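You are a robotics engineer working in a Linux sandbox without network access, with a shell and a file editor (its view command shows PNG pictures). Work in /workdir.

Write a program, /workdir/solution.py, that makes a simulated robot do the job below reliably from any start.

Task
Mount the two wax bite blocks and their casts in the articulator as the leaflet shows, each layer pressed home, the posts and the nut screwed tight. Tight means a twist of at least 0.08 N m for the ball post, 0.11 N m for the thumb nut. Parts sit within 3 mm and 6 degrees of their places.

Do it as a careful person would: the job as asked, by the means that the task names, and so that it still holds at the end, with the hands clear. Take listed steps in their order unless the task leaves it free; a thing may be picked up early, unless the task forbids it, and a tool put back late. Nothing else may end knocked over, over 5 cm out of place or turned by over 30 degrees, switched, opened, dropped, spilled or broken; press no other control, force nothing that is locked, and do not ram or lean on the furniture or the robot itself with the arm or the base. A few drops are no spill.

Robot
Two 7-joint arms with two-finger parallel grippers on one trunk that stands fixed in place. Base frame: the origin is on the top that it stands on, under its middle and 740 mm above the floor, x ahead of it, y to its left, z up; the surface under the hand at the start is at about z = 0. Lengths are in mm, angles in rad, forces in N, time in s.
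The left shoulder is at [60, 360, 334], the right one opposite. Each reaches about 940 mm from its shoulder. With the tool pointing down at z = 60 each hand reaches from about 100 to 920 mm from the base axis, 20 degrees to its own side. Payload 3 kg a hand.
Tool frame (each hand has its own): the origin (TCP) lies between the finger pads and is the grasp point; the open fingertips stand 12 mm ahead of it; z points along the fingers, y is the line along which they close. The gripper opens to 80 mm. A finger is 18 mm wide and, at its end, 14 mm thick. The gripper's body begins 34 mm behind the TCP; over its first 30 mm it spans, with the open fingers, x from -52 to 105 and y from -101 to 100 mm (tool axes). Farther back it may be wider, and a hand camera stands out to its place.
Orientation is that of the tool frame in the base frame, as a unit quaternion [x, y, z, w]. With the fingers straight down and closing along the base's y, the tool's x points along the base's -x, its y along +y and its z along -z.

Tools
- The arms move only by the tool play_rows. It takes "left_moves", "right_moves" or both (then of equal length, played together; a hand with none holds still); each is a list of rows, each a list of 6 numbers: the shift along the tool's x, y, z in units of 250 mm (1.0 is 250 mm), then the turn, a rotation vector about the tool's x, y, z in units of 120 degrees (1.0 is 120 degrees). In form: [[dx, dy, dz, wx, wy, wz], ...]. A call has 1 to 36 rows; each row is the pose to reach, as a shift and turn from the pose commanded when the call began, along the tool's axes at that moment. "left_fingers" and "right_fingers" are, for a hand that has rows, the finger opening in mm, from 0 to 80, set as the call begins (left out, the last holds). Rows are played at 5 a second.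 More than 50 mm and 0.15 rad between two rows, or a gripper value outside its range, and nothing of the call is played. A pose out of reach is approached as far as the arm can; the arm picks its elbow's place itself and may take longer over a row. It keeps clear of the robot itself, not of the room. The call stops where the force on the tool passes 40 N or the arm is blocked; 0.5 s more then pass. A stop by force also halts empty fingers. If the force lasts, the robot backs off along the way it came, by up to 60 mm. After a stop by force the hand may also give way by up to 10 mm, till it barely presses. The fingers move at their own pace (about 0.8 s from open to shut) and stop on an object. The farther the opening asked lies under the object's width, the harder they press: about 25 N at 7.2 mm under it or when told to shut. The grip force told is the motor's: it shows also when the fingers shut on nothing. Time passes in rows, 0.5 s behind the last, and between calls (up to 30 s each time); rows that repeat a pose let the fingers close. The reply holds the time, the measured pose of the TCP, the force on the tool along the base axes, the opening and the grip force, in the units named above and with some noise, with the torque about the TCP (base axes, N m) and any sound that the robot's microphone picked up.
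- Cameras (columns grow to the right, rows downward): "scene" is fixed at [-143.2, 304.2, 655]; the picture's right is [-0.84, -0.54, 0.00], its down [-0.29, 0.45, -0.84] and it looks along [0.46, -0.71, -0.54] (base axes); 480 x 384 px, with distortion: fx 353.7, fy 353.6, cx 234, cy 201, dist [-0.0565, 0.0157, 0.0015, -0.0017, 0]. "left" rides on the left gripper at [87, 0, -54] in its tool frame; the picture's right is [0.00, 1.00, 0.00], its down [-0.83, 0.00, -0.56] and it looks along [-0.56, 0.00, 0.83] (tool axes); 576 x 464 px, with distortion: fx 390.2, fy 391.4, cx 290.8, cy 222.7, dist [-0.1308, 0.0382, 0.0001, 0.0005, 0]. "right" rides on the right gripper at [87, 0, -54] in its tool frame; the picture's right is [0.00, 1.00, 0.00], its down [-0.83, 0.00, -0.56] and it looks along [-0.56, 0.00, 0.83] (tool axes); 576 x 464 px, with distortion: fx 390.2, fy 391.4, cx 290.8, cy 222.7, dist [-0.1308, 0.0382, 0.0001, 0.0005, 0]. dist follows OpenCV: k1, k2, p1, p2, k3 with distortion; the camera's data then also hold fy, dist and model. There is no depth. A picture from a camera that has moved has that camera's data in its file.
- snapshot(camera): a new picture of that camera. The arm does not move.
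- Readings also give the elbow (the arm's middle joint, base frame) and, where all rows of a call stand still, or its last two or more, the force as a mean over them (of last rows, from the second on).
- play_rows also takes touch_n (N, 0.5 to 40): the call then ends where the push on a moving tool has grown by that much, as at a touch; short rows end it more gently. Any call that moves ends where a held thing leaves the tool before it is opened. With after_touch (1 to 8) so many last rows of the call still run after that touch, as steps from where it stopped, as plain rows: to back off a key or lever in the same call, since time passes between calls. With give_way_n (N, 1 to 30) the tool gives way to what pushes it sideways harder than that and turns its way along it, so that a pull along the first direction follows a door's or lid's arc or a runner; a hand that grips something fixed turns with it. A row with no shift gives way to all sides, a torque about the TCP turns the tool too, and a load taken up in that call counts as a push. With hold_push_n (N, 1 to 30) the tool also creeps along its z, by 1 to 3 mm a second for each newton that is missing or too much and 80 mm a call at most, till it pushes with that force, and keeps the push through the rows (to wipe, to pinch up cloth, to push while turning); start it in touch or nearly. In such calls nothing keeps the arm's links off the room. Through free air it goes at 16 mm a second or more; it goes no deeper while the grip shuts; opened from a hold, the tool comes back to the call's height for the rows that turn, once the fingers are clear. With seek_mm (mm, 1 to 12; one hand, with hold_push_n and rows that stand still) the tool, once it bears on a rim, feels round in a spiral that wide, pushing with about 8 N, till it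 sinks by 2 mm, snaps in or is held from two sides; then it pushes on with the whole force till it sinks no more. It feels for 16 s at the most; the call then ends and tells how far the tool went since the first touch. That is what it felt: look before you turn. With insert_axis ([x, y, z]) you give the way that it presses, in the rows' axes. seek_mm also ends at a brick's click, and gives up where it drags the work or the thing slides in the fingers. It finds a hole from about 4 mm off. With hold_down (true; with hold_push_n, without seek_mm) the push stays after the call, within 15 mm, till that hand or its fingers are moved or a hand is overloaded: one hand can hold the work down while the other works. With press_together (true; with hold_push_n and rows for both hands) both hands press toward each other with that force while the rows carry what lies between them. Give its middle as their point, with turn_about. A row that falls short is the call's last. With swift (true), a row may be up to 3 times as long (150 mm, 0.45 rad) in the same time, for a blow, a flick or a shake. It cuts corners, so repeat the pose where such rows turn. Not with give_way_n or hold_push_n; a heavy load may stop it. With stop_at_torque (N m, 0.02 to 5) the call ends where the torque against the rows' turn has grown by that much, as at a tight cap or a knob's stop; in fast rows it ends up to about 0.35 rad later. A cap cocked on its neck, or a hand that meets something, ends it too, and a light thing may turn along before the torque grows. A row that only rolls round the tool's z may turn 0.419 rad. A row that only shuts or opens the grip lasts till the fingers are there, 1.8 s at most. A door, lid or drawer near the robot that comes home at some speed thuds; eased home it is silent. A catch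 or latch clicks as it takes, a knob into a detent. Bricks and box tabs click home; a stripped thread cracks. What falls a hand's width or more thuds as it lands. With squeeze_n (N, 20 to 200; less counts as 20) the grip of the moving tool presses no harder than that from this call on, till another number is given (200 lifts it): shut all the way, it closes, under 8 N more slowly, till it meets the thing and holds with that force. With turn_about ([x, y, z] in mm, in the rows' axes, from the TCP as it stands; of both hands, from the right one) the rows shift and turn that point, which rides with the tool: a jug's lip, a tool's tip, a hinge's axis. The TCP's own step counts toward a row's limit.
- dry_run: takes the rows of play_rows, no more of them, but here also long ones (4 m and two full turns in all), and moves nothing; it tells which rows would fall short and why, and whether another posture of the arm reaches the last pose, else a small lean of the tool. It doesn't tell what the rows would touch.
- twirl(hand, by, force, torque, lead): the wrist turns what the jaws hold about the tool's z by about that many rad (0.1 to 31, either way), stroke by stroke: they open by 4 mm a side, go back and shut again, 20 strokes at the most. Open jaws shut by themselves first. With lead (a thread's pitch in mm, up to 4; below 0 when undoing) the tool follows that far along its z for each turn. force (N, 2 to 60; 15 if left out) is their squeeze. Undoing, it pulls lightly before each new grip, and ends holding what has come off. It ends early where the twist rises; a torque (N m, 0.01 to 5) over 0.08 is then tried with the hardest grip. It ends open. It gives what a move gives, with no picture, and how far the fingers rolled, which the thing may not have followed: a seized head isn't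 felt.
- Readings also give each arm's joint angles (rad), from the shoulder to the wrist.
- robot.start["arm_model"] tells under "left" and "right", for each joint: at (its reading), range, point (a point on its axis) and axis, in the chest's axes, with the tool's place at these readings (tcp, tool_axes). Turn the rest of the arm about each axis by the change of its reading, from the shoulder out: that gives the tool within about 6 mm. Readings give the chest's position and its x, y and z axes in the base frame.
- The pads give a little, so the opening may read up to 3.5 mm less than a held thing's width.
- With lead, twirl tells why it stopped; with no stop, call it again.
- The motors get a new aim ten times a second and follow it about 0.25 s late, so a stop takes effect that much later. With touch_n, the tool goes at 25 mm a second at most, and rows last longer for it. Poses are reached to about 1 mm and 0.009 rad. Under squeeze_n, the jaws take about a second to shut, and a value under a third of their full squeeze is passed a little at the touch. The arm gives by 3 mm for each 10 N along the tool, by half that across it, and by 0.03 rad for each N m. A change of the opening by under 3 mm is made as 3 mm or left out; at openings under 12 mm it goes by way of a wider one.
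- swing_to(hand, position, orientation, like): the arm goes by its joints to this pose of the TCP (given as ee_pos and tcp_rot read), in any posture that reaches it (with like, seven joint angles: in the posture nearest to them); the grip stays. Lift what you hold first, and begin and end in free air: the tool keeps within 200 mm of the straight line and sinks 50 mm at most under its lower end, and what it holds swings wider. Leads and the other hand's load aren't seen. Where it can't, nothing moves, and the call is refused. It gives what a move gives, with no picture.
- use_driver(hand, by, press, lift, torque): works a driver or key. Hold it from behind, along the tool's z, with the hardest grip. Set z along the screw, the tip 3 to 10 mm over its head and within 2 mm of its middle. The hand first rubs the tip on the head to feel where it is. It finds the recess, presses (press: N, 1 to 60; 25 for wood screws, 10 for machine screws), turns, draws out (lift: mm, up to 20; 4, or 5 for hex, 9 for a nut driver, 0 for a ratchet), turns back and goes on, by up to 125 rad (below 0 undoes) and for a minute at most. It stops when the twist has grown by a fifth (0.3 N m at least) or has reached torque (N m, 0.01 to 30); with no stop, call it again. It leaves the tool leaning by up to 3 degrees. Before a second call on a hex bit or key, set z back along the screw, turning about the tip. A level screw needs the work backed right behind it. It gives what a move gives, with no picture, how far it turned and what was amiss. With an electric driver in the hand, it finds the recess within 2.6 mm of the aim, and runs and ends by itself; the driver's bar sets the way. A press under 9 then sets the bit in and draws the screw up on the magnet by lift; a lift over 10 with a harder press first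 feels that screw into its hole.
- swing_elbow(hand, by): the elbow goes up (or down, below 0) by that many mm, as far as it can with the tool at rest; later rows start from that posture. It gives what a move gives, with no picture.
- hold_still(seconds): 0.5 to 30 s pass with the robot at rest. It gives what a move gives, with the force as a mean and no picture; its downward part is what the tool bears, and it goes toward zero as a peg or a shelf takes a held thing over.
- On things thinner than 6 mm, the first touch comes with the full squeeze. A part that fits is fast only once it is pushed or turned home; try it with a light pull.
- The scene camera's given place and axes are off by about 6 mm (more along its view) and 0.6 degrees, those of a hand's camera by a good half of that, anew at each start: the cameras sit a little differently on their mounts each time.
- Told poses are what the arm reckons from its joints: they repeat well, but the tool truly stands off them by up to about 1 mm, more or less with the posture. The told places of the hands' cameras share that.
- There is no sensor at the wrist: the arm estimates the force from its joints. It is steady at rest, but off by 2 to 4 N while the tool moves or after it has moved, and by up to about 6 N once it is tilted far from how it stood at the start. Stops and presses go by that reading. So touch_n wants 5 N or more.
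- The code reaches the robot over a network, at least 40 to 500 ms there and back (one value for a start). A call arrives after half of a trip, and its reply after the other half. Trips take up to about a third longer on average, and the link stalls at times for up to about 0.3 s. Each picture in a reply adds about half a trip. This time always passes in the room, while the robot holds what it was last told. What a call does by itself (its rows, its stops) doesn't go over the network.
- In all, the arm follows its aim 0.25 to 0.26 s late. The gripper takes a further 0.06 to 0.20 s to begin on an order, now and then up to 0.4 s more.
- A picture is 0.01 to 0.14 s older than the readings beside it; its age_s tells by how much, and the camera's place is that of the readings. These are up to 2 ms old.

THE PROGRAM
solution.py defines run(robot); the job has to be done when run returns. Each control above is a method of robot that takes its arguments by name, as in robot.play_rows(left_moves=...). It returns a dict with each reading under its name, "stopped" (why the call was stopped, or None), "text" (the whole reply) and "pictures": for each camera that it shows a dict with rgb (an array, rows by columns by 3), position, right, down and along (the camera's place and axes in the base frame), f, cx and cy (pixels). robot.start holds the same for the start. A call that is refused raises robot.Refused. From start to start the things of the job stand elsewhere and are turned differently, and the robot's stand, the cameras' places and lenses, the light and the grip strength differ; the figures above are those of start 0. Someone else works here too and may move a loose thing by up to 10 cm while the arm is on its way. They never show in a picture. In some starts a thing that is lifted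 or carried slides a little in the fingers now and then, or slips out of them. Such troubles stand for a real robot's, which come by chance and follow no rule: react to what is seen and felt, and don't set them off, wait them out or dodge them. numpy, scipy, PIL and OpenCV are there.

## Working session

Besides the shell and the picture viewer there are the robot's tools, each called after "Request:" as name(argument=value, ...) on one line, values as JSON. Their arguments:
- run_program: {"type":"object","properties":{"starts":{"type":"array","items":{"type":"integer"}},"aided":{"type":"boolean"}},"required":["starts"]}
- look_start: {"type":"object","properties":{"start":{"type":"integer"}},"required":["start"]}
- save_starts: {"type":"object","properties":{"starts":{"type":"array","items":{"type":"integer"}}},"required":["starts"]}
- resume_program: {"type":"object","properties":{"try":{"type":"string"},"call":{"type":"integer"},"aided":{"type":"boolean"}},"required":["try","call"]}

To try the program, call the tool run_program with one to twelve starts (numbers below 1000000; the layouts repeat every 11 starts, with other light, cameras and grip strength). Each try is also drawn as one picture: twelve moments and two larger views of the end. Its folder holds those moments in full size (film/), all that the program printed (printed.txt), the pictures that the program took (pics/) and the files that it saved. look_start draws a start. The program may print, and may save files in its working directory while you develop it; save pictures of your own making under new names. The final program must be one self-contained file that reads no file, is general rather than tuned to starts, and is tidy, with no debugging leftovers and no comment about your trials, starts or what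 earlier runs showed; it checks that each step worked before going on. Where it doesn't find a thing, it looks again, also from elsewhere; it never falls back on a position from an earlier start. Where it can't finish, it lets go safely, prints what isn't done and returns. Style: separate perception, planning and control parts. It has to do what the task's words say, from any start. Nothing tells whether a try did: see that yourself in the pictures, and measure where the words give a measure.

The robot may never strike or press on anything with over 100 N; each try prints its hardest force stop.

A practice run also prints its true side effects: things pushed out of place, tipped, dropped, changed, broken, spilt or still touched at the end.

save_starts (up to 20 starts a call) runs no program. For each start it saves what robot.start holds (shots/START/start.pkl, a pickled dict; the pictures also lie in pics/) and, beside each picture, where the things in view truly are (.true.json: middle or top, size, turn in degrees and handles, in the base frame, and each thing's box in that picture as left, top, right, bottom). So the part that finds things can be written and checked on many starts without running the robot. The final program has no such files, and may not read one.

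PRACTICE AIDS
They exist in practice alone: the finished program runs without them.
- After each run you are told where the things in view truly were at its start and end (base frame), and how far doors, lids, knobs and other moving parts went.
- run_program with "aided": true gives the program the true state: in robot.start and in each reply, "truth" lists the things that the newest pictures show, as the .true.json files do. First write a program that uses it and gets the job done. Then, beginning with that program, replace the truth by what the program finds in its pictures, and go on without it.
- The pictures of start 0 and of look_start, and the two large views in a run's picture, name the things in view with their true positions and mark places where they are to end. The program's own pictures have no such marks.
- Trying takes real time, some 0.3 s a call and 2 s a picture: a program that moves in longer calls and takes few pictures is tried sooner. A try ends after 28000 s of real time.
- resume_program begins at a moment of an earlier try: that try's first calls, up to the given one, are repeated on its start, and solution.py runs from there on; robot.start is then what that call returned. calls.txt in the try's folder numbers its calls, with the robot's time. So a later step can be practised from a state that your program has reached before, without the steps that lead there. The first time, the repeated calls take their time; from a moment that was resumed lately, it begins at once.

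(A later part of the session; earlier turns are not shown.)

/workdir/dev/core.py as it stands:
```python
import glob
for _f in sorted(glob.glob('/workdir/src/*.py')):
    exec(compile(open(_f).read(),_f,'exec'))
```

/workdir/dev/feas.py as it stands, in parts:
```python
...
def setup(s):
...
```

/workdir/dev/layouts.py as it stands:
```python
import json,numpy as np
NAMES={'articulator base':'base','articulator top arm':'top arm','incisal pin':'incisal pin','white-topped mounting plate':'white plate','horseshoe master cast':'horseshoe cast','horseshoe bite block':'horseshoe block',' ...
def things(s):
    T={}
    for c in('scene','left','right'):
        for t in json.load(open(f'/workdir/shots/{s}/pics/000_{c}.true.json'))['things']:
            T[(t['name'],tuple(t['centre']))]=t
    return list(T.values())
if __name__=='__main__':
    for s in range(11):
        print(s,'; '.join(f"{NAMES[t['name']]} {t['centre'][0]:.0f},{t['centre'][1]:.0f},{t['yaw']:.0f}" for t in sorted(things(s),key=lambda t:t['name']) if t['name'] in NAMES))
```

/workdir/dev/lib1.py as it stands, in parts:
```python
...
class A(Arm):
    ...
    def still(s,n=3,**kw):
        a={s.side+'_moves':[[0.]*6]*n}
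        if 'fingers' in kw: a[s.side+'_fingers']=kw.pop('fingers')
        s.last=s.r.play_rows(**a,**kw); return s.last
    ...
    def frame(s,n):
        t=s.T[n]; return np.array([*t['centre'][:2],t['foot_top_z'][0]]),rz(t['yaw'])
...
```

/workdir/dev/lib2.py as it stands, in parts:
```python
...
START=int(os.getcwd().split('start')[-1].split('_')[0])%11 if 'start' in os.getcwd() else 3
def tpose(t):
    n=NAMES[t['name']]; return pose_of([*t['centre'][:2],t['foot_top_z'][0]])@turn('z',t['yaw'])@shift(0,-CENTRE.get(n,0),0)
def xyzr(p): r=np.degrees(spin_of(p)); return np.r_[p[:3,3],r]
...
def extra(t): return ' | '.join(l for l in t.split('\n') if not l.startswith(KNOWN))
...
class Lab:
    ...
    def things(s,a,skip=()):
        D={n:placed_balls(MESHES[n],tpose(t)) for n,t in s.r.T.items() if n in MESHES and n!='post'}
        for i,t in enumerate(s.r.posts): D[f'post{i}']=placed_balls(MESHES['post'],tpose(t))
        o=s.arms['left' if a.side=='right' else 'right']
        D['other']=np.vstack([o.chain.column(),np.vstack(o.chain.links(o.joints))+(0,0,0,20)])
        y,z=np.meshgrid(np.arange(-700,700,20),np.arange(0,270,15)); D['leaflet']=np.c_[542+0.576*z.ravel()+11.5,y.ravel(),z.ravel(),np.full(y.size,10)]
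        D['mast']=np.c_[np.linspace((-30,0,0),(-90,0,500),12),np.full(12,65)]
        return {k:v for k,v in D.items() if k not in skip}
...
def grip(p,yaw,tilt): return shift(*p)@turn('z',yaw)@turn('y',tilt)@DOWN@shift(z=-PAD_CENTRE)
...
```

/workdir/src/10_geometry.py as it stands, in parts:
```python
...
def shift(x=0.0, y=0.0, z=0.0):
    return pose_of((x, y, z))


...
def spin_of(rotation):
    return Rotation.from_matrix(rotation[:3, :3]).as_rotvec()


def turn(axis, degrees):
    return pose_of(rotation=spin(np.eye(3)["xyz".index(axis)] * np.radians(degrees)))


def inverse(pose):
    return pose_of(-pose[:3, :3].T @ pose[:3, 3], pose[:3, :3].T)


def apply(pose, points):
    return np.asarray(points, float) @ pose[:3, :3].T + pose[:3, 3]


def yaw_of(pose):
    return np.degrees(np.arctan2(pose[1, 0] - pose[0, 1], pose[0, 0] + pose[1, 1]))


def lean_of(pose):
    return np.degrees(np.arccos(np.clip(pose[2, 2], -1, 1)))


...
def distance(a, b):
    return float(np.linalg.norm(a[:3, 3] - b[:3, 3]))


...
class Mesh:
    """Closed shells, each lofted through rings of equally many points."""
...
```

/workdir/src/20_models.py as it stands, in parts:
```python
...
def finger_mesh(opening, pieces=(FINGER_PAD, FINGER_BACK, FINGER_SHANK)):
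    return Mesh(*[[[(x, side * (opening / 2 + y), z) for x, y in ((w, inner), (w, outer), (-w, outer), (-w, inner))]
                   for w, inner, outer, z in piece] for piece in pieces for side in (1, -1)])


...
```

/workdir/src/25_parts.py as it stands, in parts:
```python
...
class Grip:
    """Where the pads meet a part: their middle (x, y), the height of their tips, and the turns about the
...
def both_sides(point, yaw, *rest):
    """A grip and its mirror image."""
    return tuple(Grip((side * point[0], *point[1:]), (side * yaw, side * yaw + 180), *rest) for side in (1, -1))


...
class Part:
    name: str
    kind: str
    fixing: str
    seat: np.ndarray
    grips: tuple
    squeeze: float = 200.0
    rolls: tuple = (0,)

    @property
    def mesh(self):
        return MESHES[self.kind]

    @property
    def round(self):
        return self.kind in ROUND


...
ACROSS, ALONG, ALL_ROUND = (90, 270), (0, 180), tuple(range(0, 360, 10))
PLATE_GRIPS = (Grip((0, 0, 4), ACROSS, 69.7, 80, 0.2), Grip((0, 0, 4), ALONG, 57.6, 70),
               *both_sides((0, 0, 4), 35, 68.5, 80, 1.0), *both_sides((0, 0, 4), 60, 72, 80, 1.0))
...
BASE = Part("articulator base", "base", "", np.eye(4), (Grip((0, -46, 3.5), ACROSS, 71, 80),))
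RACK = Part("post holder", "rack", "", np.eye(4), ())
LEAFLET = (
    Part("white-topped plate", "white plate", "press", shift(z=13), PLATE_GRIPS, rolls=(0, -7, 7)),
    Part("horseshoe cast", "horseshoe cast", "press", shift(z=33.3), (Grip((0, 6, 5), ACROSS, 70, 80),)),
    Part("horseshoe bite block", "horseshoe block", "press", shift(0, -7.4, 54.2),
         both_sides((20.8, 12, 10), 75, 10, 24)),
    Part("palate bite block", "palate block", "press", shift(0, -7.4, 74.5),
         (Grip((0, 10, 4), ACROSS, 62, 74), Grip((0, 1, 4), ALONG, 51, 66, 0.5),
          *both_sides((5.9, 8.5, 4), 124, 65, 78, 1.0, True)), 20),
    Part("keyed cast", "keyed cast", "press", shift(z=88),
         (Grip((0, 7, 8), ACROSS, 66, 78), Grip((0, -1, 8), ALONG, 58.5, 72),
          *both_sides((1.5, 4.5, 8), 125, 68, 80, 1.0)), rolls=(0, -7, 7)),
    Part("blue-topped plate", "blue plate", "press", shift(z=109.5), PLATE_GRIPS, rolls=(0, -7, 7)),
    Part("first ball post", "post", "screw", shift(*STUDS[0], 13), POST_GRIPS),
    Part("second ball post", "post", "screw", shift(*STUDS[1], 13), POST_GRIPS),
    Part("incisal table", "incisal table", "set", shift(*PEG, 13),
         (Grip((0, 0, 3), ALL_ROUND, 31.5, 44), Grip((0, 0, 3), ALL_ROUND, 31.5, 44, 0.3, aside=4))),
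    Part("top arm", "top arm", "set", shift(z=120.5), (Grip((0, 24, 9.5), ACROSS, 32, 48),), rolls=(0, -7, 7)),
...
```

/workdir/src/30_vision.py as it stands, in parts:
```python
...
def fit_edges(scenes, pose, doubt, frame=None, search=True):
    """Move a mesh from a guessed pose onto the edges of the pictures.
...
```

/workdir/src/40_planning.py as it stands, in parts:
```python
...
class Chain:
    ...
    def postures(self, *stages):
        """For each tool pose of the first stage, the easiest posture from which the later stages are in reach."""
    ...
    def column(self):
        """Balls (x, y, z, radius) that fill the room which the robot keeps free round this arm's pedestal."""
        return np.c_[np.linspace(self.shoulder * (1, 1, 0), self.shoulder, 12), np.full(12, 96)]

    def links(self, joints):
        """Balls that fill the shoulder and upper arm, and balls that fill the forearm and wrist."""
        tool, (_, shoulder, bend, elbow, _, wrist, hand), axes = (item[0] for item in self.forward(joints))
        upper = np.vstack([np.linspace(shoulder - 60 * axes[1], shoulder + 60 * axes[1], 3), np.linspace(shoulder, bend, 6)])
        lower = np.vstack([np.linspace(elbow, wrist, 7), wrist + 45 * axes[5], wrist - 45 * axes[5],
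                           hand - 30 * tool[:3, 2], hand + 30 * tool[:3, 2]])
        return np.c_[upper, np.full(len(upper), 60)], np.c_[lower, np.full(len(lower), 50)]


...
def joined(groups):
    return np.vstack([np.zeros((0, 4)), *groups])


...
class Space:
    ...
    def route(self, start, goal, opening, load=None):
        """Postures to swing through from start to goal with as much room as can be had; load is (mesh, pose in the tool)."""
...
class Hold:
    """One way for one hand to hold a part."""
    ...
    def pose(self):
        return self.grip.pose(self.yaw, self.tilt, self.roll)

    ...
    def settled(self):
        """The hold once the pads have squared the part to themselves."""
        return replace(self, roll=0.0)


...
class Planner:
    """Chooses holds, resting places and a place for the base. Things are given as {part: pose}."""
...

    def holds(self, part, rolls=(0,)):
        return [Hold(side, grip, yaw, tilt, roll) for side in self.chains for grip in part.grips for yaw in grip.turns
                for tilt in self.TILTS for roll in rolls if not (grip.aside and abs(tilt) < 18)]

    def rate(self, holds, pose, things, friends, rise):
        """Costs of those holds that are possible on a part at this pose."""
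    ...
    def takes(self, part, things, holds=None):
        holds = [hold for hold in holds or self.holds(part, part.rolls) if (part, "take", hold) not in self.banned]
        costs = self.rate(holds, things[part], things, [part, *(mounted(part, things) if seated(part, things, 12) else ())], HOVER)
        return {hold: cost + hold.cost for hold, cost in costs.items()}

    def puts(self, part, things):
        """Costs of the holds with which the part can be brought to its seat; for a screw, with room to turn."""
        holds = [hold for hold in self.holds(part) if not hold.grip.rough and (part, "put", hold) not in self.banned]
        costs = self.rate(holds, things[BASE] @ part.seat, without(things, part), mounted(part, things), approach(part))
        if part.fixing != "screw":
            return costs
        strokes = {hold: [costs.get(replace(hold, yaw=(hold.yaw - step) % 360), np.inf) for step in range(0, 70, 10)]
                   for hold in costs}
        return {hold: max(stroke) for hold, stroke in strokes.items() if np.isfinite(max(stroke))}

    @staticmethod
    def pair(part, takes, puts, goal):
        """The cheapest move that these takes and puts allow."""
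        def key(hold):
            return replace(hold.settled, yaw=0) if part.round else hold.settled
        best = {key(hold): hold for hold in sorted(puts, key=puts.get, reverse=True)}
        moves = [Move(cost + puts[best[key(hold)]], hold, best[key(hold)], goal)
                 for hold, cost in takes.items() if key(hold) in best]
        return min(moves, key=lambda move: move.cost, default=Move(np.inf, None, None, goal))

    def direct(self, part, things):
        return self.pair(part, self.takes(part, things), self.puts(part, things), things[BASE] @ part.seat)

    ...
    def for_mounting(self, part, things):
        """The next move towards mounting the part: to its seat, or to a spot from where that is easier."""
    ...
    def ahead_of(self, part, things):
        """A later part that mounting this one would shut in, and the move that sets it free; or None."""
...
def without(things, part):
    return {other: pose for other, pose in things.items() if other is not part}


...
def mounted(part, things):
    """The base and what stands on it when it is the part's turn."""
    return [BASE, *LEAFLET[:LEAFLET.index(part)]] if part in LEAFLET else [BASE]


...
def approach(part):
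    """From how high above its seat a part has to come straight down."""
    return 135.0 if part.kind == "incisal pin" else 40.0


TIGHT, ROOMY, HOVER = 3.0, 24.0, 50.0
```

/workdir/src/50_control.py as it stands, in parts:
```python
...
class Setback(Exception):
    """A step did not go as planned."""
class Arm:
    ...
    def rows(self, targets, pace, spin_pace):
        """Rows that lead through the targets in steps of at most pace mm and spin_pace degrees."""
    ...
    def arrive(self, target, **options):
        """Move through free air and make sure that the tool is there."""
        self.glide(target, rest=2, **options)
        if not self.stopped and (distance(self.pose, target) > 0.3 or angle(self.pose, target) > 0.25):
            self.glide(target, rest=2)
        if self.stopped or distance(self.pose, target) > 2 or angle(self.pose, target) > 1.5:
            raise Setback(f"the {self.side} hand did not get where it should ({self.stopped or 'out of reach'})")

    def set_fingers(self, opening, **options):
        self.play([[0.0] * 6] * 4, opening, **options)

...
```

```bash
cd /workdir; python3 - <<'EOF'
s=open('src/40_planning.py').read()
s=s.replace("hand - 30 * tool[:3, 2], hand + 30 * tool[:3, 2]])","hand - 85 * tool[:3, 2], hand - 125 * tool[:3, 2]])")
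open('src/40_planning.py','w').write(s)
EOF
export OMP_NUM_THREADS=1 OPENBLAS_NUM_THREADS=1; (timeout 560 python3 dev/feas.py 0 2 8 > /tmp/f1.txt 2>&1 & timeout 560 python3 dev/feas.py 3 4 10 > /tmp/f2.txt 2>&1; wait); cat /tmp/f1.txt /tmp/f2.txt
```

```text
== layout 0
  BASE                          2.5 r w71 y90 t33 r0         r w71 y90 t33 r0         [ 311.9 -449.5    0. ] -76  9s
  white-topped plate            7.2 r w70 y90 t47 r-7        r w70 y90 t47 r0         [ 311.9 -449.5   13. ] -76  5s
  horseshoe cast                1.1 r w70 y90 t26 r0         r w70 y90 t26 r0         [ 311.9 -449.5   33.3] -76  2s
  horseshoe bite block          1.0 r w10 y75 t18 r0         r w10 y75 t18 r0         [ 304.7 -451.3   54.2] -76  2s
    relay palate bite block     3.9 r w51 y180 t33 r0        r w51 y180 t33 r0        [ 420. -310.    0.] -95  2s
  palate bite block             0.7 r w62 y90 t26 r0         r w62 y90 t26 r0         [ 304.7 -451.3   74.5] -76  1s
  keyed cast                    1.7 r w68 y55 t26 r0         r w68 y55 t26 r0         [ 311.9 -449.5   88. ] -76  1s
  blue-topped plate             0.9 r w70 y90 t26 r0         r w70 y90 t26 r0         [ 311.9 -449.5  109.5] -76  2s
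  first ball post               0.7 r w18 y300 t-10 r0       r w18 y240 t-10 r0       [ 386.1 -482.5   13. ] -76  2s
  second ball post              0.9 r w18 y160 t33 r0        r w18 y150 t33 r0        [ 361.9 -385.5   13. ] -76  3s
  incisal table                 8.6 r w32 y0 t40 r0          r w32 y330 t40 r0        [ 245.9 -466.    13. ] -76  5s
    relay top arm               3.8 r w32 y90 t0 r-7         r w32 y90 t0 r0          [ 420. -640.    0.] -135  1s
  top arm                       0.6 r w32 y90 t18 r0         r w32 y90 t18 r0         [ 311.9 -449.5  120.5] -76  0s
  thumb nut                     1.4 l w26 y0 t-26 r0         l w26 y10 t-26 r0        [ 311.9 -449.5  137.5] -76  2s
  incisal pin                   0.8 r w14 y30 t40 r0         r w14 y50 t40 r0         [ 245.9 -466.    26. ] -76  3s
== layout 2
  white-topped plate            0.0 l w58 y0 t0 r0           l w58 y0 t0 r0           [ 264.  -171.9   13. ] -89  4s
  horseshoe cast                0.0 l w70 y270 t0 r0         l w70 y270 t0 r0         [ 264.  -171.9   33.3] -89  1s
  horseshoe bite block          0.0 l w10 y75 t0 r0          l w10 y75 t0 r0          [ 256.6 -172.    54.2] -89  1s
    early keyed cast            1.9 l w58 y0 t10 r0          l w58 y0 t10 r0          [160. -50.   0.] -74  3s
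  palate bite block             2.8 l w62 y270 t-26 r0       l w62 y270 t-26 r0       [ 256.6 -172.    74.5] -89  2s
  keyed cast                    0.0 l w66 y90 t0 r0          l w66 y90 t0 r0          [ 264.  -171.9   88. ] -89  2s
  blue-topped plate             1.3 l w72 y-60 t10 r0        l w72 y-60 t10 r0        [ 264.  -171.9  109.5] -89  2s
  first ball post               0.6 l w18 y60 t0 r0          l w18 y260 t0 r0         [ 328.9 -220.8   13. ] -89  2s
  second ball post              0.6 l w18 y120 t-18 r0       l w18 y330 t-18 r0       [ 327.1 -120.8   13. ] -89  2s
  incisal table                 2.2 r w32a y130 t47 r0       r w32a y210 t47 r0       [ 196.  -173.1   13. ] -89  5s
  top arm                       3.1 l w32 y270 t0 r7         l w32 y270 t0 r0         [ 264.  -171.9  120.5] -89  0s
  thumb nut                     0.0 l w26 y180 t0 r0         l w26 y260 t0 r0         [ 264.  -171.9  137.5] -89  3s
  incisal pin                   0.2 l w14 y20 t-10 r0        l w14 y0 t-10 r0         [ 196.  -173.1   26. ] -89  4s
== layout 8
  BASE                          1.4 r w71 y90 t33 r0         r w71 y90 t33 r0         [ 311.8 -465.7    0. ] -76  9s
  white-topped plate            3.4 r w70 y90 t47 r0         r w70 y90 t47 r0         [ 311.8 -465.7   13. ] -76  4s
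  horseshoe cast                inf -                        -                        [ 311.8 -465.7   33.3] -76  3s
  horseshoe bite block          0.6 r w10 y75 t18 r0         r w10 y75 t18 r0         [ 304.6 -467.4   54.2] -76  3s
  palate bite block             0.7 r w62 y90 t26 r0         r w62 y90 t26 r0         [ 304.6 -467.4   74.5] -76  3s
  keyed cast                    4.2 r w58 y0 t18 r0          r w58 y0 t18 r0          [ 311.8 -465.7   88. ] -76  5s
  blue-topped plate             3.7 r w72 y120 t26 r0        r w72 y120 t26 r0        [ 311.8 -465.7  109.5] -76  2s
  first ball post               0.6 r w18 y270 t-10 r0       r w18 y240 t-10 r0       [ 386.  -498.7   13. ] -76  3s
  second ball post              0.9 r w18 y160 t33 r0        r w18 y150 t33 r0        [ 361.8 -401.7   13. ] -76  3s
  incisal table                 inf -                        -                        [ 245.8 -482.1   13. ] -76  7s
    relay top arm               3.6 r w32 y90 t-10 r0        r w32 y90 t-10 r0        [ 120. -690.    0.] -133  1s
  top arm                       0.6 r w32 y90 t18 r0         r w32 y90 t18 r0         [ 311.8 -465.7  120.5] -76  0s
  thumb nut                     1.3 r w26 y220 t26 r0        r w26 y80 t26 r0         [ 311.8 -465.7  137.5] -76  3s
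  incisal pin                   0.8 r w14 y40 t33 r0         r w14 y40 t33 r0         [ 245.8 -482.1   26. ] -76  4s
== layout 3
  white-topped plate            0.0 l w58 y0 t0 r0           l w58 y0 t0 r0           [ 307.  -163.5   13. ] -96  4s
  horseshoe cast                0.0 l w70 y270 t0 r0         l w70 y270 t0 r0         [ 307.  -163.5   33.3] -96  1s
  horseshoe bite block          0.0 l w10 y75 t0 r0          l w10 y75 t0 r0          [ 299.6 -162.7   54.2] -96  2s
  palate bite block             3.8 l w62 y270 t0 r0         l w62 y270 t0 r0         [ 299.6 -162.7   74.5] -96  1s
  keyed cast                    2.9 l w68 y305 t0 r0         l w68 y305 t0 r0         [ 307.  -163.5   88. ] -96  1s
  blue-topped plate             1.0 l w70 y270 t18 r0        l w70 y270 t18 r0        [ 307.  -163.5  109.5] -96  2s
  first ball post               0.6 l w18 y60 t0 r0          l w18 y270 t0 r0         [ 365.4 -219.9   13. ] -96  2s
    early top arm               3.1 l w32 y270 t0 r7         l w32 y270 t0 r0         [270. -10.   0.] -135  1s
  second ball post              0.8 l w18 y290 t18 r0        l w18 y150 t18 r0        [ 375.8 -120.5   13. ] -96  2s
  incisal table                 2.6 l w32a y0 t-26 r0        l w32a y40 t-26 r0       [ 239.3 -156.4   13. ] -96  4s
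  top arm                       0.0 l w32 y90 t0 r0          l w32 y90 t0 r0          [ 307.  -163.5  120.5] -96  0s
  thumb nut                     0.0 l w26 y180 t0 r0         l w26 y30 t0 r0          [ 307.  -163.5  137.5] -96  3s
  incisal pin                   0.2 l w14 y190 t10 r0        l w14 y30 t10 r0         [ 239.3 -156.4   26. ] -96  4s
== layout 4
  BASE                          1.2 r w71 y90 t33 r0         r w71 y90 t33 r0         [ 312.  -468.2    0. ] -67  9s
  white-topped plate            5.3 r w70 y90 t47 r0         r w70 y90 t47 r0         [ 312.  -468.2   13. ] -67  6s
  horseshoe cast                1.6 r w70 y90 t26 r0         r w70 y90 t26 r0         [ 312.  -468.2   33.3] -67  3s
  horseshoe bite block          0.5 r w10 y75 t18 r0         r w10 y75 t18 r0         [ 305.1 -471.1   54.2] -67  3s
    relay palate bite block     3.8 r w65 y124 t33 r0        r w65 y124 t33 r0        [ 390. -310.    0.] -36  4s
  palate bite block             0.8 r w62 y90 t26 r0         r w62 y90 t26 r0         [ 305.1 -471.1   74.5] -67  1s
  keyed cast                    3.6 r w58 y180 t-10 r0       r w58 y180 t-10 r0       [ 312.  -468.2   88. ] -67  3s
  blue-topped plate             0.9 r w70 y90 t26 r0         r w70 y90 t26 r0         [ 312.  -468.2  109.5] -67  3s
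  first ball post               0.7 r w18 y270 t-18 r0       r w18 y240 t-18 r0       [ 390.4 -489.2   13. ] -67  2s
    early top arm               1.4 r w32 y90 t0 r0          r w32 y90 t0 r0          [ 420. -630.    0.] -135  1s
  second ball post              1.2 r w18 y170 t47 r0        r w18 y150 t47 r0        [ 351.3 -397.1   13. ] -67  3s
  incisal table                 5.1 r w32 y230 t40 r0        r w32 y330 t40 r0        [ 249.4 -494.7   13. ] -67  8s
  top arm                       0.6 r w32 y90 t26 r0         r w32 y90 t26 r0         [ 312.  -468.2  120.5] -67  0s
  thumb nut                     1.4 r w26 y210 t26 r0        r w26 y70 t26 r0         [ 312.  -468.2  137.5] -67  3s
  incisal pin                   0.7 r w14 y40 t33 r0         r w14 y30 t33 r0         [ 249.4 -494.7   26. ] -67  4s
== layout 10
  white-topped plate            0.0 l w58 y0 t0 r0           l w58 y0 t0 r0           [ 290.  -170.4   13. ] -95  4s
  horseshoe cast                0.0 l w70 y270 t0 r0         l w70 y270 t0 r0         [ 290.  -170.4   33.3] -95  2s
  horseshoe bite block          0.0 l w10 y75 t0 r0          l w10 y75 t0 r0          [ 282.6 -169.8   54.2] -95  2s
    early keyed cast            3.0 l w58 y0 t10 r0          l w58 y0 t10 r0          [150. -80.   0.] -87  3s
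  palate bite block             1.0 l w51 y0 t-10 r0         l w51 y0 t-10 r0         [ 282.6 -169.8   74.5] -95  2s
  keyed cast                    0.0 l w66 y270 t0 r0         l w66 y270 t0 r0         [ 290.  -170.4   88. ] -95  2s
  blue-topped plate             0.4 l w70 y90 t0 r0          l w70 y90 t0 r0          [ 290.  -170.4  109.5] -95  3s
  first ball post               0.5 l w18 y90 t-10 r0        l w18 y270 t-10 r0       [ 349.4 -225.8   13. ] -95  2s
    early top arm               3.1 l w32 y270 t0 r7         l w32 y270 t0 r0         [430. -10.   0.] -45  1s
  second ball post              0.8 l w18 y120 t-26 r0       l w18 y330 t-26 r0       [ 358.1 -126.2   13. ] -95  2s
  incisal table                 1.8 r w32a y10 t47 r0        r w32a y210 t47 r0       [ 222.2 -164.5   13. ] -95  5s
  top arm                       0.0 l w32 y270 t0 r0         l w32 y270 t0 r0         [ 290.  -170.4  120.5] -95  0s
  thumb nut                     0.0 l w26 y190 t0 r0         l w26 y50 t0 r0          [ 290.  -170.4  137.5] -95  3s
  incisal pin                   0.0 l w14 y30 t0 r0          l w14 y20 t0 r0          [ 222.2 -164.5   26. ] -95  4s
```

```bash
cd /workdir; python3 - <<'EOF'
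s=open('src/25_parts.py').read()
s=s.replace('''    grips: tuple
    squeeze: float = 200.0
''','''    grips: tuple
    push: Grip = None
    squeeze: float = 200.0
''')
a=s.index("LEAFLET = (\n"); b=s.index('    Part("first ball post"')
s=s[:a]+'''LEAFLET = (
    Part("white-topped plate", "white plate", "press", shift(z=13), PLATE_GRIPS,
         Grip((0, 0, 20), ACROSS, 0, 14), rolls=ROLLS),
    Part("horseshoe cast", "horseshoe cast", "press", shift(z=33.3), (Grip((0, 6, 5), ACROSS, 70, 80),),
         Grip((0, 0, 27), ACROSS, 0, 28)),
    Part("horseshoe bite block", "horseshoe block", "press", shift(0, -7.4, 54.2), both_sides((20.8, 12, 10), 75, 10, 24),
         Grip((0, 5, 20.5), ACROSS, 0, 26)),
    Part("palate bite block", "palate block", "press", shift(0, -7.4, 74.5),
         (Grip((0, 10, 4), ACROSS, 62, 74), Grip((0, 1, 4), ALONG, 51, 66, 0.5), *both_sides((5.9, 8.5, 4), 124, 65, 78, 1.0, True)),
         Grip((0, 5, 19), ACROSS, 0, 26), squeeze=20),
    Part("keyed cast", "keyed cast", "press", shift(z=88),
         (Grip((0, 7, 8), ACROSS, 66, 78), Grip((0, -1, 8), ALONG, 58.5, 72), *both_sides((1.5, 4.5, 8), 125, 68, 80, 1.0)),
         Grip((0, 0, 21.3), ACROSS, 0, 14), rolls=ROLLS),
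    Part("blue-topped plate", "blue plate", "press", shift(z=109.5), PLATE_GRIPS,
         Grip((0, 0, 20.2), ACROSS, 0, 18), rolls=ROLLS),
'''+s[b:]
s=s.replace("rolls=(0, -7, 7)","rolls=ROLLS").replace("PLATE_GRIPS = (","ROLLS = (0, -7, 7)\nPLATE_GRIPS = (")
open('src/25_parts.py','w').write(s)

s=open('src/40_planning.py').read()
s=s.replace('''    def holds(self, part, rolls=(0,)):
        return [Hold(side, grip, yaw, tilt, roll) for side in self.chains for grip in part.grips for yaw in grip.turns''','''    def holds(self, grips, rolls=(0,)):
        return [Hold(side, grip, yaw, tilt, roll) for side in self.chains for grip in grips for yaw in grip.turns''')
s=s.replace("self.holds(part, part.rolls)","self.holds(part.grips, part.rolls)").replace("self.holds(part) if","self.holds(part.grips) if")
s=s.replace('''    @staticmethod
    def pair(''','''    def push(self, part, things):
        """The easiest way to set the fingertips on top of a layer, or None."""
        holds = [hold for hold in self.holds([part.push]) if (part, "push", hold) not in self.banned]
        costs = self.rate(holds, things[part], things, [part, *mounted(part, things)], HOVER)
        return min(costs, key=lambda hold: costs[hold] + hold.cost, default=None)

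    @staticmethod
    def pair(''')
open('src/40_planning.py','w').write(s)

s=open('src/50_control.py').read()
s+='''
    def creep(self, target, touch=9.0):
        """Move at a pace at which a touch does no harm; returns whether nothing was touched."""
        return self.glide(target, pace=5.0, spin_pace=4.0, rest=2, touch_n=touch)

    def grasp(self, squeeze):
        """Shut the fingers and wait until they stand still."""
        for _ in range(4):
            before = self.opening
            self.set_fingers(0, squeeze_n=squeeze)
            if abs(self.opening - before) < 0.4:
                break

    def press(self, limit, floor, enough=lambda load: False, step=1.2):
        """Push down step by step, giving way sideways, until the load reaches the limit, the tool is down at the
        floor, something snaps home or enough(load) holds. Returns the load."""
        unloaded, drift, load, heard = self.force, np.zeros(2), np.zeros(3), len(self.sounds)
        for _ in range(60):
            aside = np.zeros(2)
            if load[2] > 3.5:
                drift += 0.05 * load[:2]
                aside = np.clip(drift + 0.1 * load[:2], -1, 1)
            self.glide(shift(*aside, -step) @ self.pose, rest=2)
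            load = self.force - unloaded
            if self.stopped or load[2] >= limit or self.pose[2, 3] < floor or self.sounds[heard:] or enough(load):
                break
        return load

    def ease(self, load):
        """Take a load off the tool."""
        self.glide(shift(*load / 3.3) @ self.pose, pace=2.0)
'''
open('src/50_control.py','w').write(s)
EOF
cat > src/60_job.py <<'EOF'


# ----------------------------------------------------------------------------------------------
# The job
# ----------------------------------------------------------------------------------------------

def above(pose, height):
    return shift(z=height) @ pose


class Job:
    def __init__(self, robot):
        self.arms = {side: Arm(robot, side) for side in ("left", "right")}
        self.parks = {side: arm.chain.postures(shift(300, arm.chain.shoulder[1], 620) @ DOWN)[0][0]
                      for side, arm in self.arms.items()}
        self.bench = Bench()
        self.planner = Planner({side: arm.chain for side, arm in self.arms.items()}, {}, self.bench.free_spots)
        self.things = self.bench.things
        self.load = None
        self.done = []
        self.note_fixtures()

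    # Getting about

    def other(self, arm):
        return next(other for other in self.arms.values() if other is not arm)

    def note_fixtures(self):
        for side, arm in self.arms.items():
            other = self.other(arm)
            links = np.vstack(other.chain.links(self.parks[other.side])) + (0, 0, 0, 20)
            self.planner.fixtures[side] = joined([self.bench.fixtures(), other.chain.column(), links])

    def swing(self, arm, joints):
        if np.abs(arm.joints - joints).max() < 0.01:
            return
        part, in_hand = self.load[1:] if self.load and self.load[0] is arm else (None, None)
        space = self.planner.space(arm.side, without(self.things, part))
        way = space.route(arm.joints, joints, arm.opening, (part.mesh, in_hand) if part else None)
        if way is None:
            raise Setback(f"there is no free way for the {arm.side} arm")
        for waypoint in way:
            arm.swing(waypoint)
            self.check_load()

    def park(self, arm):
        self.swing(arm, self.parks[arm.side])

    def hover(self, arm, tool, height):
        """Bring the tool over a pose, in a posture from which it can go straight down."""
        self.park(self.other(arm))
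        joints, strain = arm.chain.postures(*(above(tool, z) for z in (height, height / 2, 0)))
        if not np.isfinite(strain[0]):
            raise Setback(f"the {arm.side} arm does not reach")
        self.swing(arm, joints[0])

    def check_load(self):
        if self.load and self.load[0].opening < 4:
            part, self.load = self.load[1], None
            raise Setback(f"the {part.name} slipped out of the fingers")

    # Taking and setting down

    def take(self, part, hold):
        arm = self.arms[hold.side]
        if abs(arm.opening - hold.grip.opening) > 1.5:
            arm.set_fingers(hold.grip.opening)
        self.hover(arm, self.things[part] @ hold.pose, HOVER)
        seen = self.bench.locate(arm.look(), part)
        tool = seen @ hold.pose
        if not arm.creep(tool):
            raise Setback(f"the hand touched something on its way down to the {part.name}")
        arm.grasp(part.squeeze)
        if abs(arm.opening - hold.grip.width) > 5:
            raise Setback(f"the fingers did not close on the {part.name} as they should")
        self.load = (arm, part, inverse(arm.pose @ inverse(hold.pose) @ hold.settled.pose) @ seen)
        self.load = (arm, part, inverse(hold.settled.pose) if hold.roll else inverse(arm.pose) @ seen)
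        return arm

    def lift(self, arm, height):
        if not arm.creep(above(arm.pose, height), touch=20):
            raise Setback("the hand was held back as it lifted")
        self.check_load()

    def let_go(self, arm, opening, height=HOVER):
        part, in_hand = self.load[1:]
        self.things[part], self.load = arm.pose @ in_hand, None
        arm.set_fingers(opening)
        arm.creep(above(arm.pose, height), touch=20)

    def look_at_load(self, arm):
        view = arm.look()
        self.load = (arm, self.load[1], measure_held(view, *self.load[1:]))
        return view

    def set_down(self, arm, hold, spot):
        self.hover(arm, spot @ hold.pose, HOVER)
        self.look_at_load(arm)
        tool = self.tool_for(spot, hold)
        if not arm.creep(above(tool, 4)):
            raise Setback("the spot for setting down is not free")
        arm.ease(arm.press(5, tool[2, 3] - 4))
        self.let_go(arm, hold.grip.opening)

    def tool_for(self, goal, hold):
        """The tool pose that brings the load to the goal; a round part may turn so that the hand stays as planned."""
        part, in_hand = self.load[1:]
        yaw = yaw_of(hold.pose @ in_hand) if part.round else 0
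        return goal @ turn("z", yaw) @ inverse(in_hand)

    # Mounting

    def aim(self, arm, hold, height):
        """Hold the load so high over its seat, measure both in one picture, and return the tool pose for the seat."""
        part = self.load[1]
        if not arm.creep(above(self.tool_for(self.things[BASE] @ part.seat, hold), height)):
            raise Setback(f"the {part.name} touched something on its way")
        view = self.look_at_load(arm)
        self.bench.locate_articulator(view, part, self.load[2])
        return self.tool_for(self.things[BASE] @ part.seat, hold)

    def press_on(self, arm, hold):
        part = self.load[1]
        tool = self.aim(arm, hold, 16)
        arm.arrive(above(tool, 12), pace=5)
        heard = len(arm.sounds)
        arm.creep(above(tool, 6), touch=6)
        load = arm.press(20, tool[2, 3] - 3)
        arm.ease(load)
        self.let_go(arm, hold.grip.opening)
        return "snap" in arm.sounds[heard:]

    def push_home(self, part):
        hold = self.planner.push(part, self.things)
        arm, tool = self.arms[hold.side], self.things[part] @ hold.pose
        arm.set_fingers(hold.grip.opening)
        self.hover(arm, tool, HOVER)
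        arm.creep(above(tool, 8))
        heard = len(arm.sounds)
        arm.press(31, tool[2, 3] - 8, step=1.5)
        arm.creep(above(tool, HOVER), touch=20)
        return "snap" in arm.sounds[heard:]

    def relocate(self, part, move):
        arm = self.take(part, move.take)
        self.lift(arm, HOVER)
        self.set_down(arm, move.put, move.goal)

    def bring(self, part):
        """Take the part and hold it over its seat."""
        while early := self.planner.ahead_of(part, self.things):
            self.relocate(*early)
        move = self.planner.for_mounting(part, self.things)
        if distance(move.goal, self.things[BASE] @ part.seat) > 1:
            self.relocate(part, move)
            move = self.planner.direct(part, self.things)
        if move.take is None:
            raise Setback(f"there is no room to take the {part.name}")
        arm = self.take(part, move.take)
        self.lift(arm, HOVER)
        self.hover(arm, move.goal @ move.put.pose, approach(part))
        return arm, move.put

    def prepare(self):
        for arm in sorted(self.arms.values(), key=lambda arm: -arm.pose[0, 3]):
            arm.swing(self.parks[arm.side])
        for arm in self.arms.values():
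            views = []
            for opening in (20, 50, 80):
                arm.set_fingers(opening)
                views.append(arm.look())
            arm.correction = camera_correction(views)
EOF
cat > src/35_survey.py <<'EOF'


# ----------------------------------------------------------------------------------------------
# Perception, part 2: what stands where
# ----------------------------------------------------------------------------------------------

def own_fingers(view):
    return finger_mesh(view.opening), view.tool


def camera_correction(views):
    """How a hand camera truly sits on its mount, told from where the finger pads show in pictures from one pose."""
    tool, camera = views[0].tool, views[0].camera
    scenes = [(view, finger_mesh(view.opening, (FINGER_PAD,)), []) for view in views]
    fit = fit_edges(scenes, tool, (2, 2, 2, 0.2, 0.2, 0.2), frame=camera)
    return inverse(CAMERA_MOUNT) @ inverse(fit.pose) @ camera


def measure_held(view, part, in_hand):
    """The pose of a held part in the tool frame."""
    fit = fit_edges([(view, part.mesh, [own_fingers(view)])], view.tool @ in_hand, (2, 1, 1, 1.5, 2, 2), frame=view.tool)
    return inverse(view.tool) @ fit.pose


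class Bench:
    def __init__(self):
        self.things = {}

    def fixtures(self):
        return np.zeros((0, 4))

    def free_spots(self, part, now, later):
        return []

    def others(self, view, *parts):
        return [own_fingers(view), *((other.mesh, pose) for other, pose in self.things.items()
                                     if other not in parts and distance(pose, self.things[parts[0]]) < 200)]

    def locate(self, view, part):
        doubt = (2, 2, 0.5, 1.5, 1.5, 0) if part.kind in ("post", "incisal pin") else (2.5, 2.5, 0.5, 0.1, 0.1, 0 if part.round else 3)
        fit = fit_edges([(view, part.mesh, self.others(view, part))], self.things[part], doubt)
        if fit.support < 0.36:
            raise Setback(f"the {part.name} is not where it was seen before")
        self.things[part] = fit.pose
        return fit.pose

    def locate_articulator(self, view, part, in_hand=None):
        """Measure the base together with what has been mounted on it before this part."""
        parts = mounted(part, self.things)
        mesh = Mesh(*[apply(other.seat, loft) for other in parts for loft in other.mesh.lofts])
        hiders = [own_fingers(view), (part.mesh, self.things[part] if in_hand is None else view.tool @ in_hand)]
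        fit = fit_edges([(view, mesh, hiders)], self.things[BASE], (2, 2, 0.7, 0.1, 0.1, 1))
        self.things.update({other: fit.pose @ other.seat for other in parts})
EOF
cat > dev/rig.py <<'EOF'
"""Development harness: tracing, picture log and a truth-fed bench."""
import sys,time,pickle,os; sys.path.insert(0,'/workdir/dev')
import core
from lib2 import *
np.set_printoptions(precision=1,suppress=True,linewidth=220)
LOG=[]; R=None; VERBOSE=[1]
def fmt(h): return f'{h.side[0]} w{h.grip.width:.0f}{"a" if h.grip.aside else ""} y{h.yaw:.0f} t{h.tilt} r{h.roll:.0f}' if h else '-'
def show(x):
    if isinstance(x,Part): return x.name
    if isinstance(x,Hold): return fmt(x)
    if isinstance(x,Arm): return x.side
    if isinstance(x,Move): return f'<{x.cost:.1f} {fmt(x.take)} > {fmt(x.put)} @{x.goal[:3,3]} {yaw_of(x.goal):.0f}>'
    if isinstance(x,np.ndarray): return str(np.r_[x[:3,3],yaw_of(x),lean_of(x)]) if x.shape==(4,4) else str(x)
    if isinstance(x,(tuple,list)): return '('+', '.join(map(show,x))+')'
    if isinstance(x,float): return f'{x:.2f}'
    if isinstance(x,(View,dict)) or callable(x): return '.'
    return str(x)[:60]
def trace(cls,*names,after=False):
    for n in names:
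        def wrap_(f,n=n):
            def g(self,*a,**k):
                if not after: print(f'[{R.n}] {n}',*map(show,a))
                t=time.process_time(); o=f(self,*a,**k)
                if after and o is not None: print(f'[{R.n}] {n}',*map(show,a),'->',show(o),f'{time.process_time()-t:.0f}s')
                return o
            return g
        setattr(cls,n,wrap_(getattr(cls,n)))
_fit=core.fit_edges
def fit(scenes,pose,doubt,frame=None,**k):
    f=_fit(scenes,pose,doubt,frame,**k); who=sys._getframe(1).f_code.co_name; fr=pose if frame is None else frame
    if VERBOSE[0] and who not in QUIET: print(f'      fit {who} s={f.support:.2f} n={f.count} d={xyzr(inverse(fr)@f.pose@inverse(pose)@fr)} sd={f.spread}')
    if LOG and who not in QUIET: LOG[-1]['fits'].append((who,scenes[0][1].lofts,pose,f.pose,f.support,[(m.lofts,p) for m,p in scenes[0][2][:2]]))
    return f
QUIET=set()
core.fit_edges=fit
class Rig(Spy):
    def __init__(s,r,n=0): super().__init__(r); s.n=n
    def __getattr__(s,name):
        f=getattr(s.r,name)
        def g(**k):
            s.n+=1; o=f(**k); s.take(o); s.last=o
            e=extra(o['text']) if name not in('snapshot','dry_run') else ''
            if e.strip(): print(f'[{s.n}]    !',e[:260])
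            return o
        return g
_look=Arm.look
def look(a):
    v=_look(a); LOG.append(dict(pic=R.last['pictures'][a.side],cor=a.correction,w=a.opening,truth=R.last.get('truth'),side=a.side,n=R.n,fits=[])); return v
Arm.look=look
_press=Arm.press
def press_(a,limit,floor,*r,**k):
    F0=a.force; g=a.glide; rows=[]
    def glide(*x,**y):
        o=g(*x,**y); rows.append(f'{a.pose[2,3]-floor:.1f}:{(a.force-F0)[2]:.0f}({np.linalg.norm((a.force-F0)[:2]):.0f})'); return o
    a.glide=glide
    try: o=_press(a,limit,floor,*r,**k)
    finally: del a.glide
    print(f'[{R.n}]    press over floor',' '.join(rows)); return o
Arm.press=press_
_grasp=Arm.grasp
def grasp(a,sq): _grasp(a,sq); print(f'[{R.n}]    grasp w={a.opening} f={R.last[a.side+"_grasp_force"]}')
Arm.grasp=grasp
def save(): pickle.dump(LOG,open('log.pkl','wb'))
def start(robot,n=0):
    global R
    R=Rig(robot,n); return R
def true_things():
    W={}
    if 'base' in R.T: W[BASE]=tpose(R.T['base'])
    posts=sorted([tpose(t) for t in R.posts],key=lambda p:-p[0,3]) if 'posts' in R.__dict__ else []
    if 'rack' in R.T: W[RACK]=tpose(R.T['rack'])
    for p in LEAFLET:
        if p.kind=='post':
            if posts: W[p]=posts.pop(0)
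        elif p.kind in R.T: W[p]=tpose(R.T[p.kind])
    return W
def rel(part):
    t=R.T[part.kind]; print('   TRUE',part.name,xyzr(inverse(tpose(R.T['base']))@tpose(t)),'tilt',t['tilt'],t['foot_top_z'])
def truth_bench(job):
    import feas
    pl,W=feas.setup(START); job.things.update(W); job.things.update({k:v for k,v in true_things().items() if k.kind!='post'})
    job.planner.fixtures=pl.fixtures; job.planner.free_spots=pl.free_spots
trace(Job,'take','set_down','press_on','push_home','relocate','bring')
trace(Planner,'for_mounting','ahead_of','for_base',after=True)
EOF
cat > solution.py <<'EOF'
import sys; sys.path.insert(0,'/workdir/dev')
import rig
from rig import *
def run(robot):
    R=rig.start(robot); job=Job(R); truth_bench(job)
    try:
        job.prepare()
        for a in job.arms.values(): print(a.side,a.correction[:3,3],spin_of(a.correction)*1000)
        pickle.dump({k:a.correction for k,a in job.arms.items()},open('cal.pkl','wb'))
        for part in LEAFLET[:6]:
            try: arm,hold=job.bring(part)
            except Setback as e:
                print('SETBACK',e); R.snapshot(camera='scene'); job.things[part]=true_things()[part]; arm,hold=job.bring(part)
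            home=job.press_on(arm,hold); v=arm.look(); rel(part)
            if not home: job.push_home(part); v=arm.look(); rel(part)
            job.things[part]=job.things[BASE]@part.seat
        arm,hold=job.bring(LEAFLET[6]); pickle.dump((hold.side,hold.yaw,hold.tilt,job.load[2],{k.name:v for k,v in job.things.items()}),open('state.pkl','wb'))
    finally: rig.save()
EOF
```

```text
(no output)
```

Request:
run_program(starts=[3], aided=true)

```text
start 3: the program crashed; ended at 167 s after 94 calls; force stops 0; side effects: none; picture: runs/020_start3/film.png
truly, at the start (base frame, mm): articulator base middle [302.0, -163.0, 12.0], turned -96.0 degrees; articulator top arm middle [475.0, -162.0, 9.0], turned 0.0 degrees; incisal pin middle [346.0, -383.0, 69.0], turned -81.0 degrees; white-topped mounting plate middle [158.0, -108.0, 13.0], turned -81.0 degrees; horseshoe master cast middle [320.0, -16.0, 14.0], turned -98.0 degrees; horseshoe bite block middle [461.0, -2.0, 10.0], turned -78.0 degrees; palate bite block middle [212.0, -298.0, 10.0], turned -100.0 degrees; keyed master cast middle [343.0, -299.0, 13.0], turned -88.0 degrees; blue-topped mounting plate middle [477.0, -305.0, 19.0], turned -71.0 degrees; ball post middle [241.0, -399.0, 64.0], turned 99.0 degrees; ball post middle [295.0, -390.0, 64.0], turned 99.0 degrees; incisal table middle [138.0, 9.0, 7.0], turned 115.0 degrees; thumb nut middle [430.0, 64.0, 8.0], turned 90.0 degrees; post holder middle [295.0, -390.0, 17.0], turned -81.0 degrees; bite leaflet middle [642.0, -160.0, 133.0], turned -90.0 degrees; orange towel middle [251.0, -583.0, 18.0], its own corners [[272.0, -569.0, 3.0], [321.0, -685.0, 12.0], [185.0, -613.0, 6.0], [235.0, -440.0, 3.0]], 34%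 lying open
truly, at the end (base frame, mm): articulator base middle [301.0, -163.0, 12.0], turned -96.0 degrees; articulator top arm middle [475.0, -162.0, 9.0], turned 0.0 degrees; incisal pin middle [346.0, -383.0, 69.0], turned -81.0 degrees; white-topped mounting plate middle [306.0, -163.0, 26.0], turned -96.0 degrees; horseshoe master cast middle [305.0, -163.0, 47.0], turned -96.0 degrees; horseshoe bite block middle [300.0, -163.0, 64.0], turned -96.0 degrees; palate bite block middle [212.0, -298.0, 10.0], turned -100.0 degrees; keyed master cast middle [343.0, -299.0, 13.0], turned -88.0 degrees; blue-topped mounting plate middle [477.0, -305.0, 19.0], turned -71.0 degrees; ball post middle [241.0, -399.0, 64.0], turned 99.0 degrees; ball post middle [295.0, -390.0, 64.0], turned 99.0 degrees; incisal table middle [138.0, 9.0, 7.0], turned 115.0 degrees; post holder middle [295.0, -390.0, 17.0], turned -81.0 degrees; bite leaflet middle [642.0, -160.0, 133.0], turned -90.0 degrees; blue stone cast middle [244.0, 130.0, 11.0], turned -95.0 degrees; orange towel middle [251.0, -583.0, 18.0], its own corners [[272.0, -569.0, 3.0], [321.0, -685.0, 12.0], [185.0, -613.0, 6.0], [235.0, -440.0, 3.0]], 34% lying open
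e block
[94] for_mounting palate bite block . -> <3.8 l w62 y270 t0 r0 > l w62 y270 t0 r0 @[ 298.7 -162.5   74.6] -96> 1s
[94] take palate bite block l w62 y270 t0 r0
Traceback (most recent call last):
  File "solution.py", line 11, in run
    try: arm,hold=job.bring(part)
                  ~~~~~~~~~^^^^^^
  File "/workdir/dev/rig.py", line 23, in g
    t=time.process_time(); o=f(self,*a,**k)
                             ~^^^^^^^^^^^^^
  File "/workdir/src/60_job.py", line 159, in bring
    arm = self.take(part, move.take)
  File "/workdir/dev/rig.py", line 23, in g
    t=time.process_time(); o=f(self,*a,**k)
                             ~^^^^^^^^^^^^^
  File "/workdir/src/60_job.py", line 68, in take
    self.hover(arm, self.things[part] @ hold.pose, HOVER)
    ~~~~~~~~~~^^^^^^^^^^^^^^^^^^^^^^^^^^^^^^^^^^^^^^^^^^^
  File "/workdir/src/60_job.py", line 55, in hover
    self.swing(arm, joints[0])
    ~~~~~~~~~~^^^^^^^^^^^^^^^^
  File "/workdir/src/60_job.py", line 41, in swing
    raise Setback(f"there is no free way for the {arm.side} arm")
core.Setback: there is no free way for the left arm

During handling of the above exception, another exception occurred:

Traceback (most recent call last):
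  File "solution.py", line 13, in run
    print('SETBACK',e); R.snapshot(camera='scene'); job.things[part]=true_things()[part]; arm,hold=job.bring(part)
                                                                                                   ~~~~~~~~~^^^^^^
  File "/workdir/dev/rig.py", line 23, in g
    t=time.process_time(); o=f(self,*a,**k)
                             ~^^^^^^^^^^^^^
  File "/workdir/src/60_job.py", line 159, in bring
    arm = self.take(part, move.take)
  File "/workdir/dev/rig.py", line 23, in g
    t=time.process_time(); o=f(self,*a,**k)
                             ~^^^^^^^^^^^^^
  File "/workdir/src/60_job.py", line 68, in take
    self.hover(arm, self.things[part] @ hold.pose, HOVER)
    ~~~~~~~~~~^^^^^^^^^^^^^^^^^^^^^^^^^^^^^^^^^^^^^^^^^^^
  File "/workdir/src/60_job.py", line 55, in hover
    self.swing(arm, joints[0])
    ~~~~~~~~~~^^^^^^^^^^^^^^^^
  File "/workdir/src/60_job.py", line 41, in swing
    raise Setback(f"there is no free way for the {arm.side} arm")
core.Setback: there is no free way for the left arm
```

```bash
cd /workdir; grep -v '^ *File\|^    [a-z~^]' runs/020_start3/printed.txt | cut -c1-260 | head -70
```

```text
      fit camera_correction s=0.69 n=811 d=[-0.7  3.   0.3 -0.1  0.   0.1] sd=[0.2 0.3 0.1 0.2 0.1 0.1]
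      fit camera_correction s=0.66 n=808 d=[-2.9 -1.9  0.3  0.1  0.   0.1] sd=[0.2 0.3 0.1 0.2 0.1 0.1]
left [ 0.7 -3.  -0.3] [ 2.  -0.6 -1.7]
right [ 2.9  1.9 -0.3] [-1.2 -0.7 -1.1]
[14] bring white-topped plate
[14] for_mounting white-topped plate . -> <0.0 l w58 y0 t0 r0 > l w58 y0 t0 r0 @[ 307.  -163.5   13. ] -96> 3s
[14] take white-topped plate l w58 y0 t0 r0
      fit locate s=0.74 n=389 d=[-0.6 -0.3  0.2  0.1 -0.  -0.2] sd=[0.1 0.  0.1 0.1 0.1 0.2]
[20]    grasp w=57.5 f=30.4
[22] press_on left l w58 y0 t0 r0
      fit measure_held s=0.70 n=407 d=[-0.3 -0.4 -0.2  0.4  0.7 -0. ] sd=[0.1 0.  0.1 0.1 0.1 0.2]
      fit locate_articulator s=0.68 n=616 d=[ 0.2 -0.4  0.2  0.  -0.   0. ] sd=[0.1 0.1 0.1 0.1 0.1 0. ]
[39]    ! heard: snap
[39]    press over floor 7.9:0(0) 6.6:1(1) 5.8:1(0) 5.2:1(0) 4.9:4(1) 4.7:6(1) 4.7:9(2) 4.2:10(1) 4.2:13(2) 4.2:14(1) 4.0:19(3) 2.9:18(1)
   TRUE white-topped plate [-0.5 -0.  13.   0.   0.   0. ] tilt 0 [13.0, 38.0]
[43] bring horseshoe cast
[43] for_mounting horseshoe cast . -> <0.0 l w70 y270 t0 r0 > l w70 y270 t0 r0 @[ 306.5 -163.7   33.5] -96> 0s
[43] take horseshoe cast l w70 y270 t0 r0
      fit locate s=0.57 n=725 d=[ 0.2 -0.6  0.3 -0.  -0.   0.3] sd=[0.1 0.1 0.1 0.1 0.1 0.2]
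[49]    grasp w=70.0 f=30.9
[51] press_on left l w70 y270 t0 r0
      fit measure_held s=0.43 n=873 d=[ 0.7  0.1 -0.6  0.1 -0.   0.4] sd=[0.1 0.  0.1 0.2 0.2 0.2]
      fit locate_articulator s=0.83 n=806 d=[-0.4 -0.4  0.2  0.1 -0.   0.1] sd=[0.1 0.  0.1 0.1 0.1 0. ]
[66]    ! heard: snap
[66]    press over floor 8.1:0(0) 6.7:1(0) 5.2:1(0) 5.0:1(1) 4.4:3(1) 4.3:6(1) 4.2:8(1) 4.1:10(1) 3.8:12(3) 3.0:13(3)
   TRUE horseshoe cast [-0.4 -0.  33.   0.   0.   0. ] tilt 0 [33.0, 61.0]
[70] bring horseshoe bite block
[70] for_mounting horseshoe bite block . -> <0.0 l w10 y75 t0 r0 > l w10 y75 t0 r0 @[ 298.8 -162.4   54.5] -96> 1s
[70] take horseshoe bite block l w10 y75 t0 r0
      fit locate s=0.60 n=667 d=[-0.5  1.   0.6 -0.  -0.1  0.3] sd=[0.1 0.1 0.2 0.1 0.1 0.2]
[76]    grasp w=9.9 f=31.3
[78] press_on left l w10 y75 t0 r0
      fit measure_held s=0.64 n=650 d=[ 0.6 -1.6 -0.1 -0.4 -0.8 -1.2] sd=[0.1 0.1 0.1 0.2 0.2 0.2]
      fit locate_articulator s=0.66 n=920 d=[ 0.1  0.1 -0.3  0.1 -0.  -0. ] sd=[0.1 0.1 0.1 0.1 0.1 0.1]
[88]    ! heard: snap
[88]    press over floor 7.6:0(1) 6.6:1(2) 5.7:0(1) 4.4:2(2) 3.5:1(3)
   TRUE horseshoe bite block [ 0.1 -8.  54.   0.   0.   0. ] tilt 0 [54.0, 74.0]
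[92] bring palate bite block
[92] for_mounting palate bite block . -> <3.8 l w62 y270 t0 r0 > l w62 y270 t0 r0 @[ 298.7 -162.5   74.6] -96> 1s
[92] take palate bite block l w62 y270 t0 r0
SETBACK there is no free way for the left arm
[94] bring palate bite block
[94] for_mounting palate bite block . -> <3.8 l w62 y270 t0 r0 > l w62 y270 t0 r0 @[ 298.7 -162.5   74.6] -96> 1s
[94] take palate bite block l w62 y270 t0 r0
Traceback (most recent call last):
core.Setback: there is no free way for the left arm

During handling of the above exception, another exception occurred:

Traceback (most recent call last):
core.Setback: there is no free way for the left arm
```

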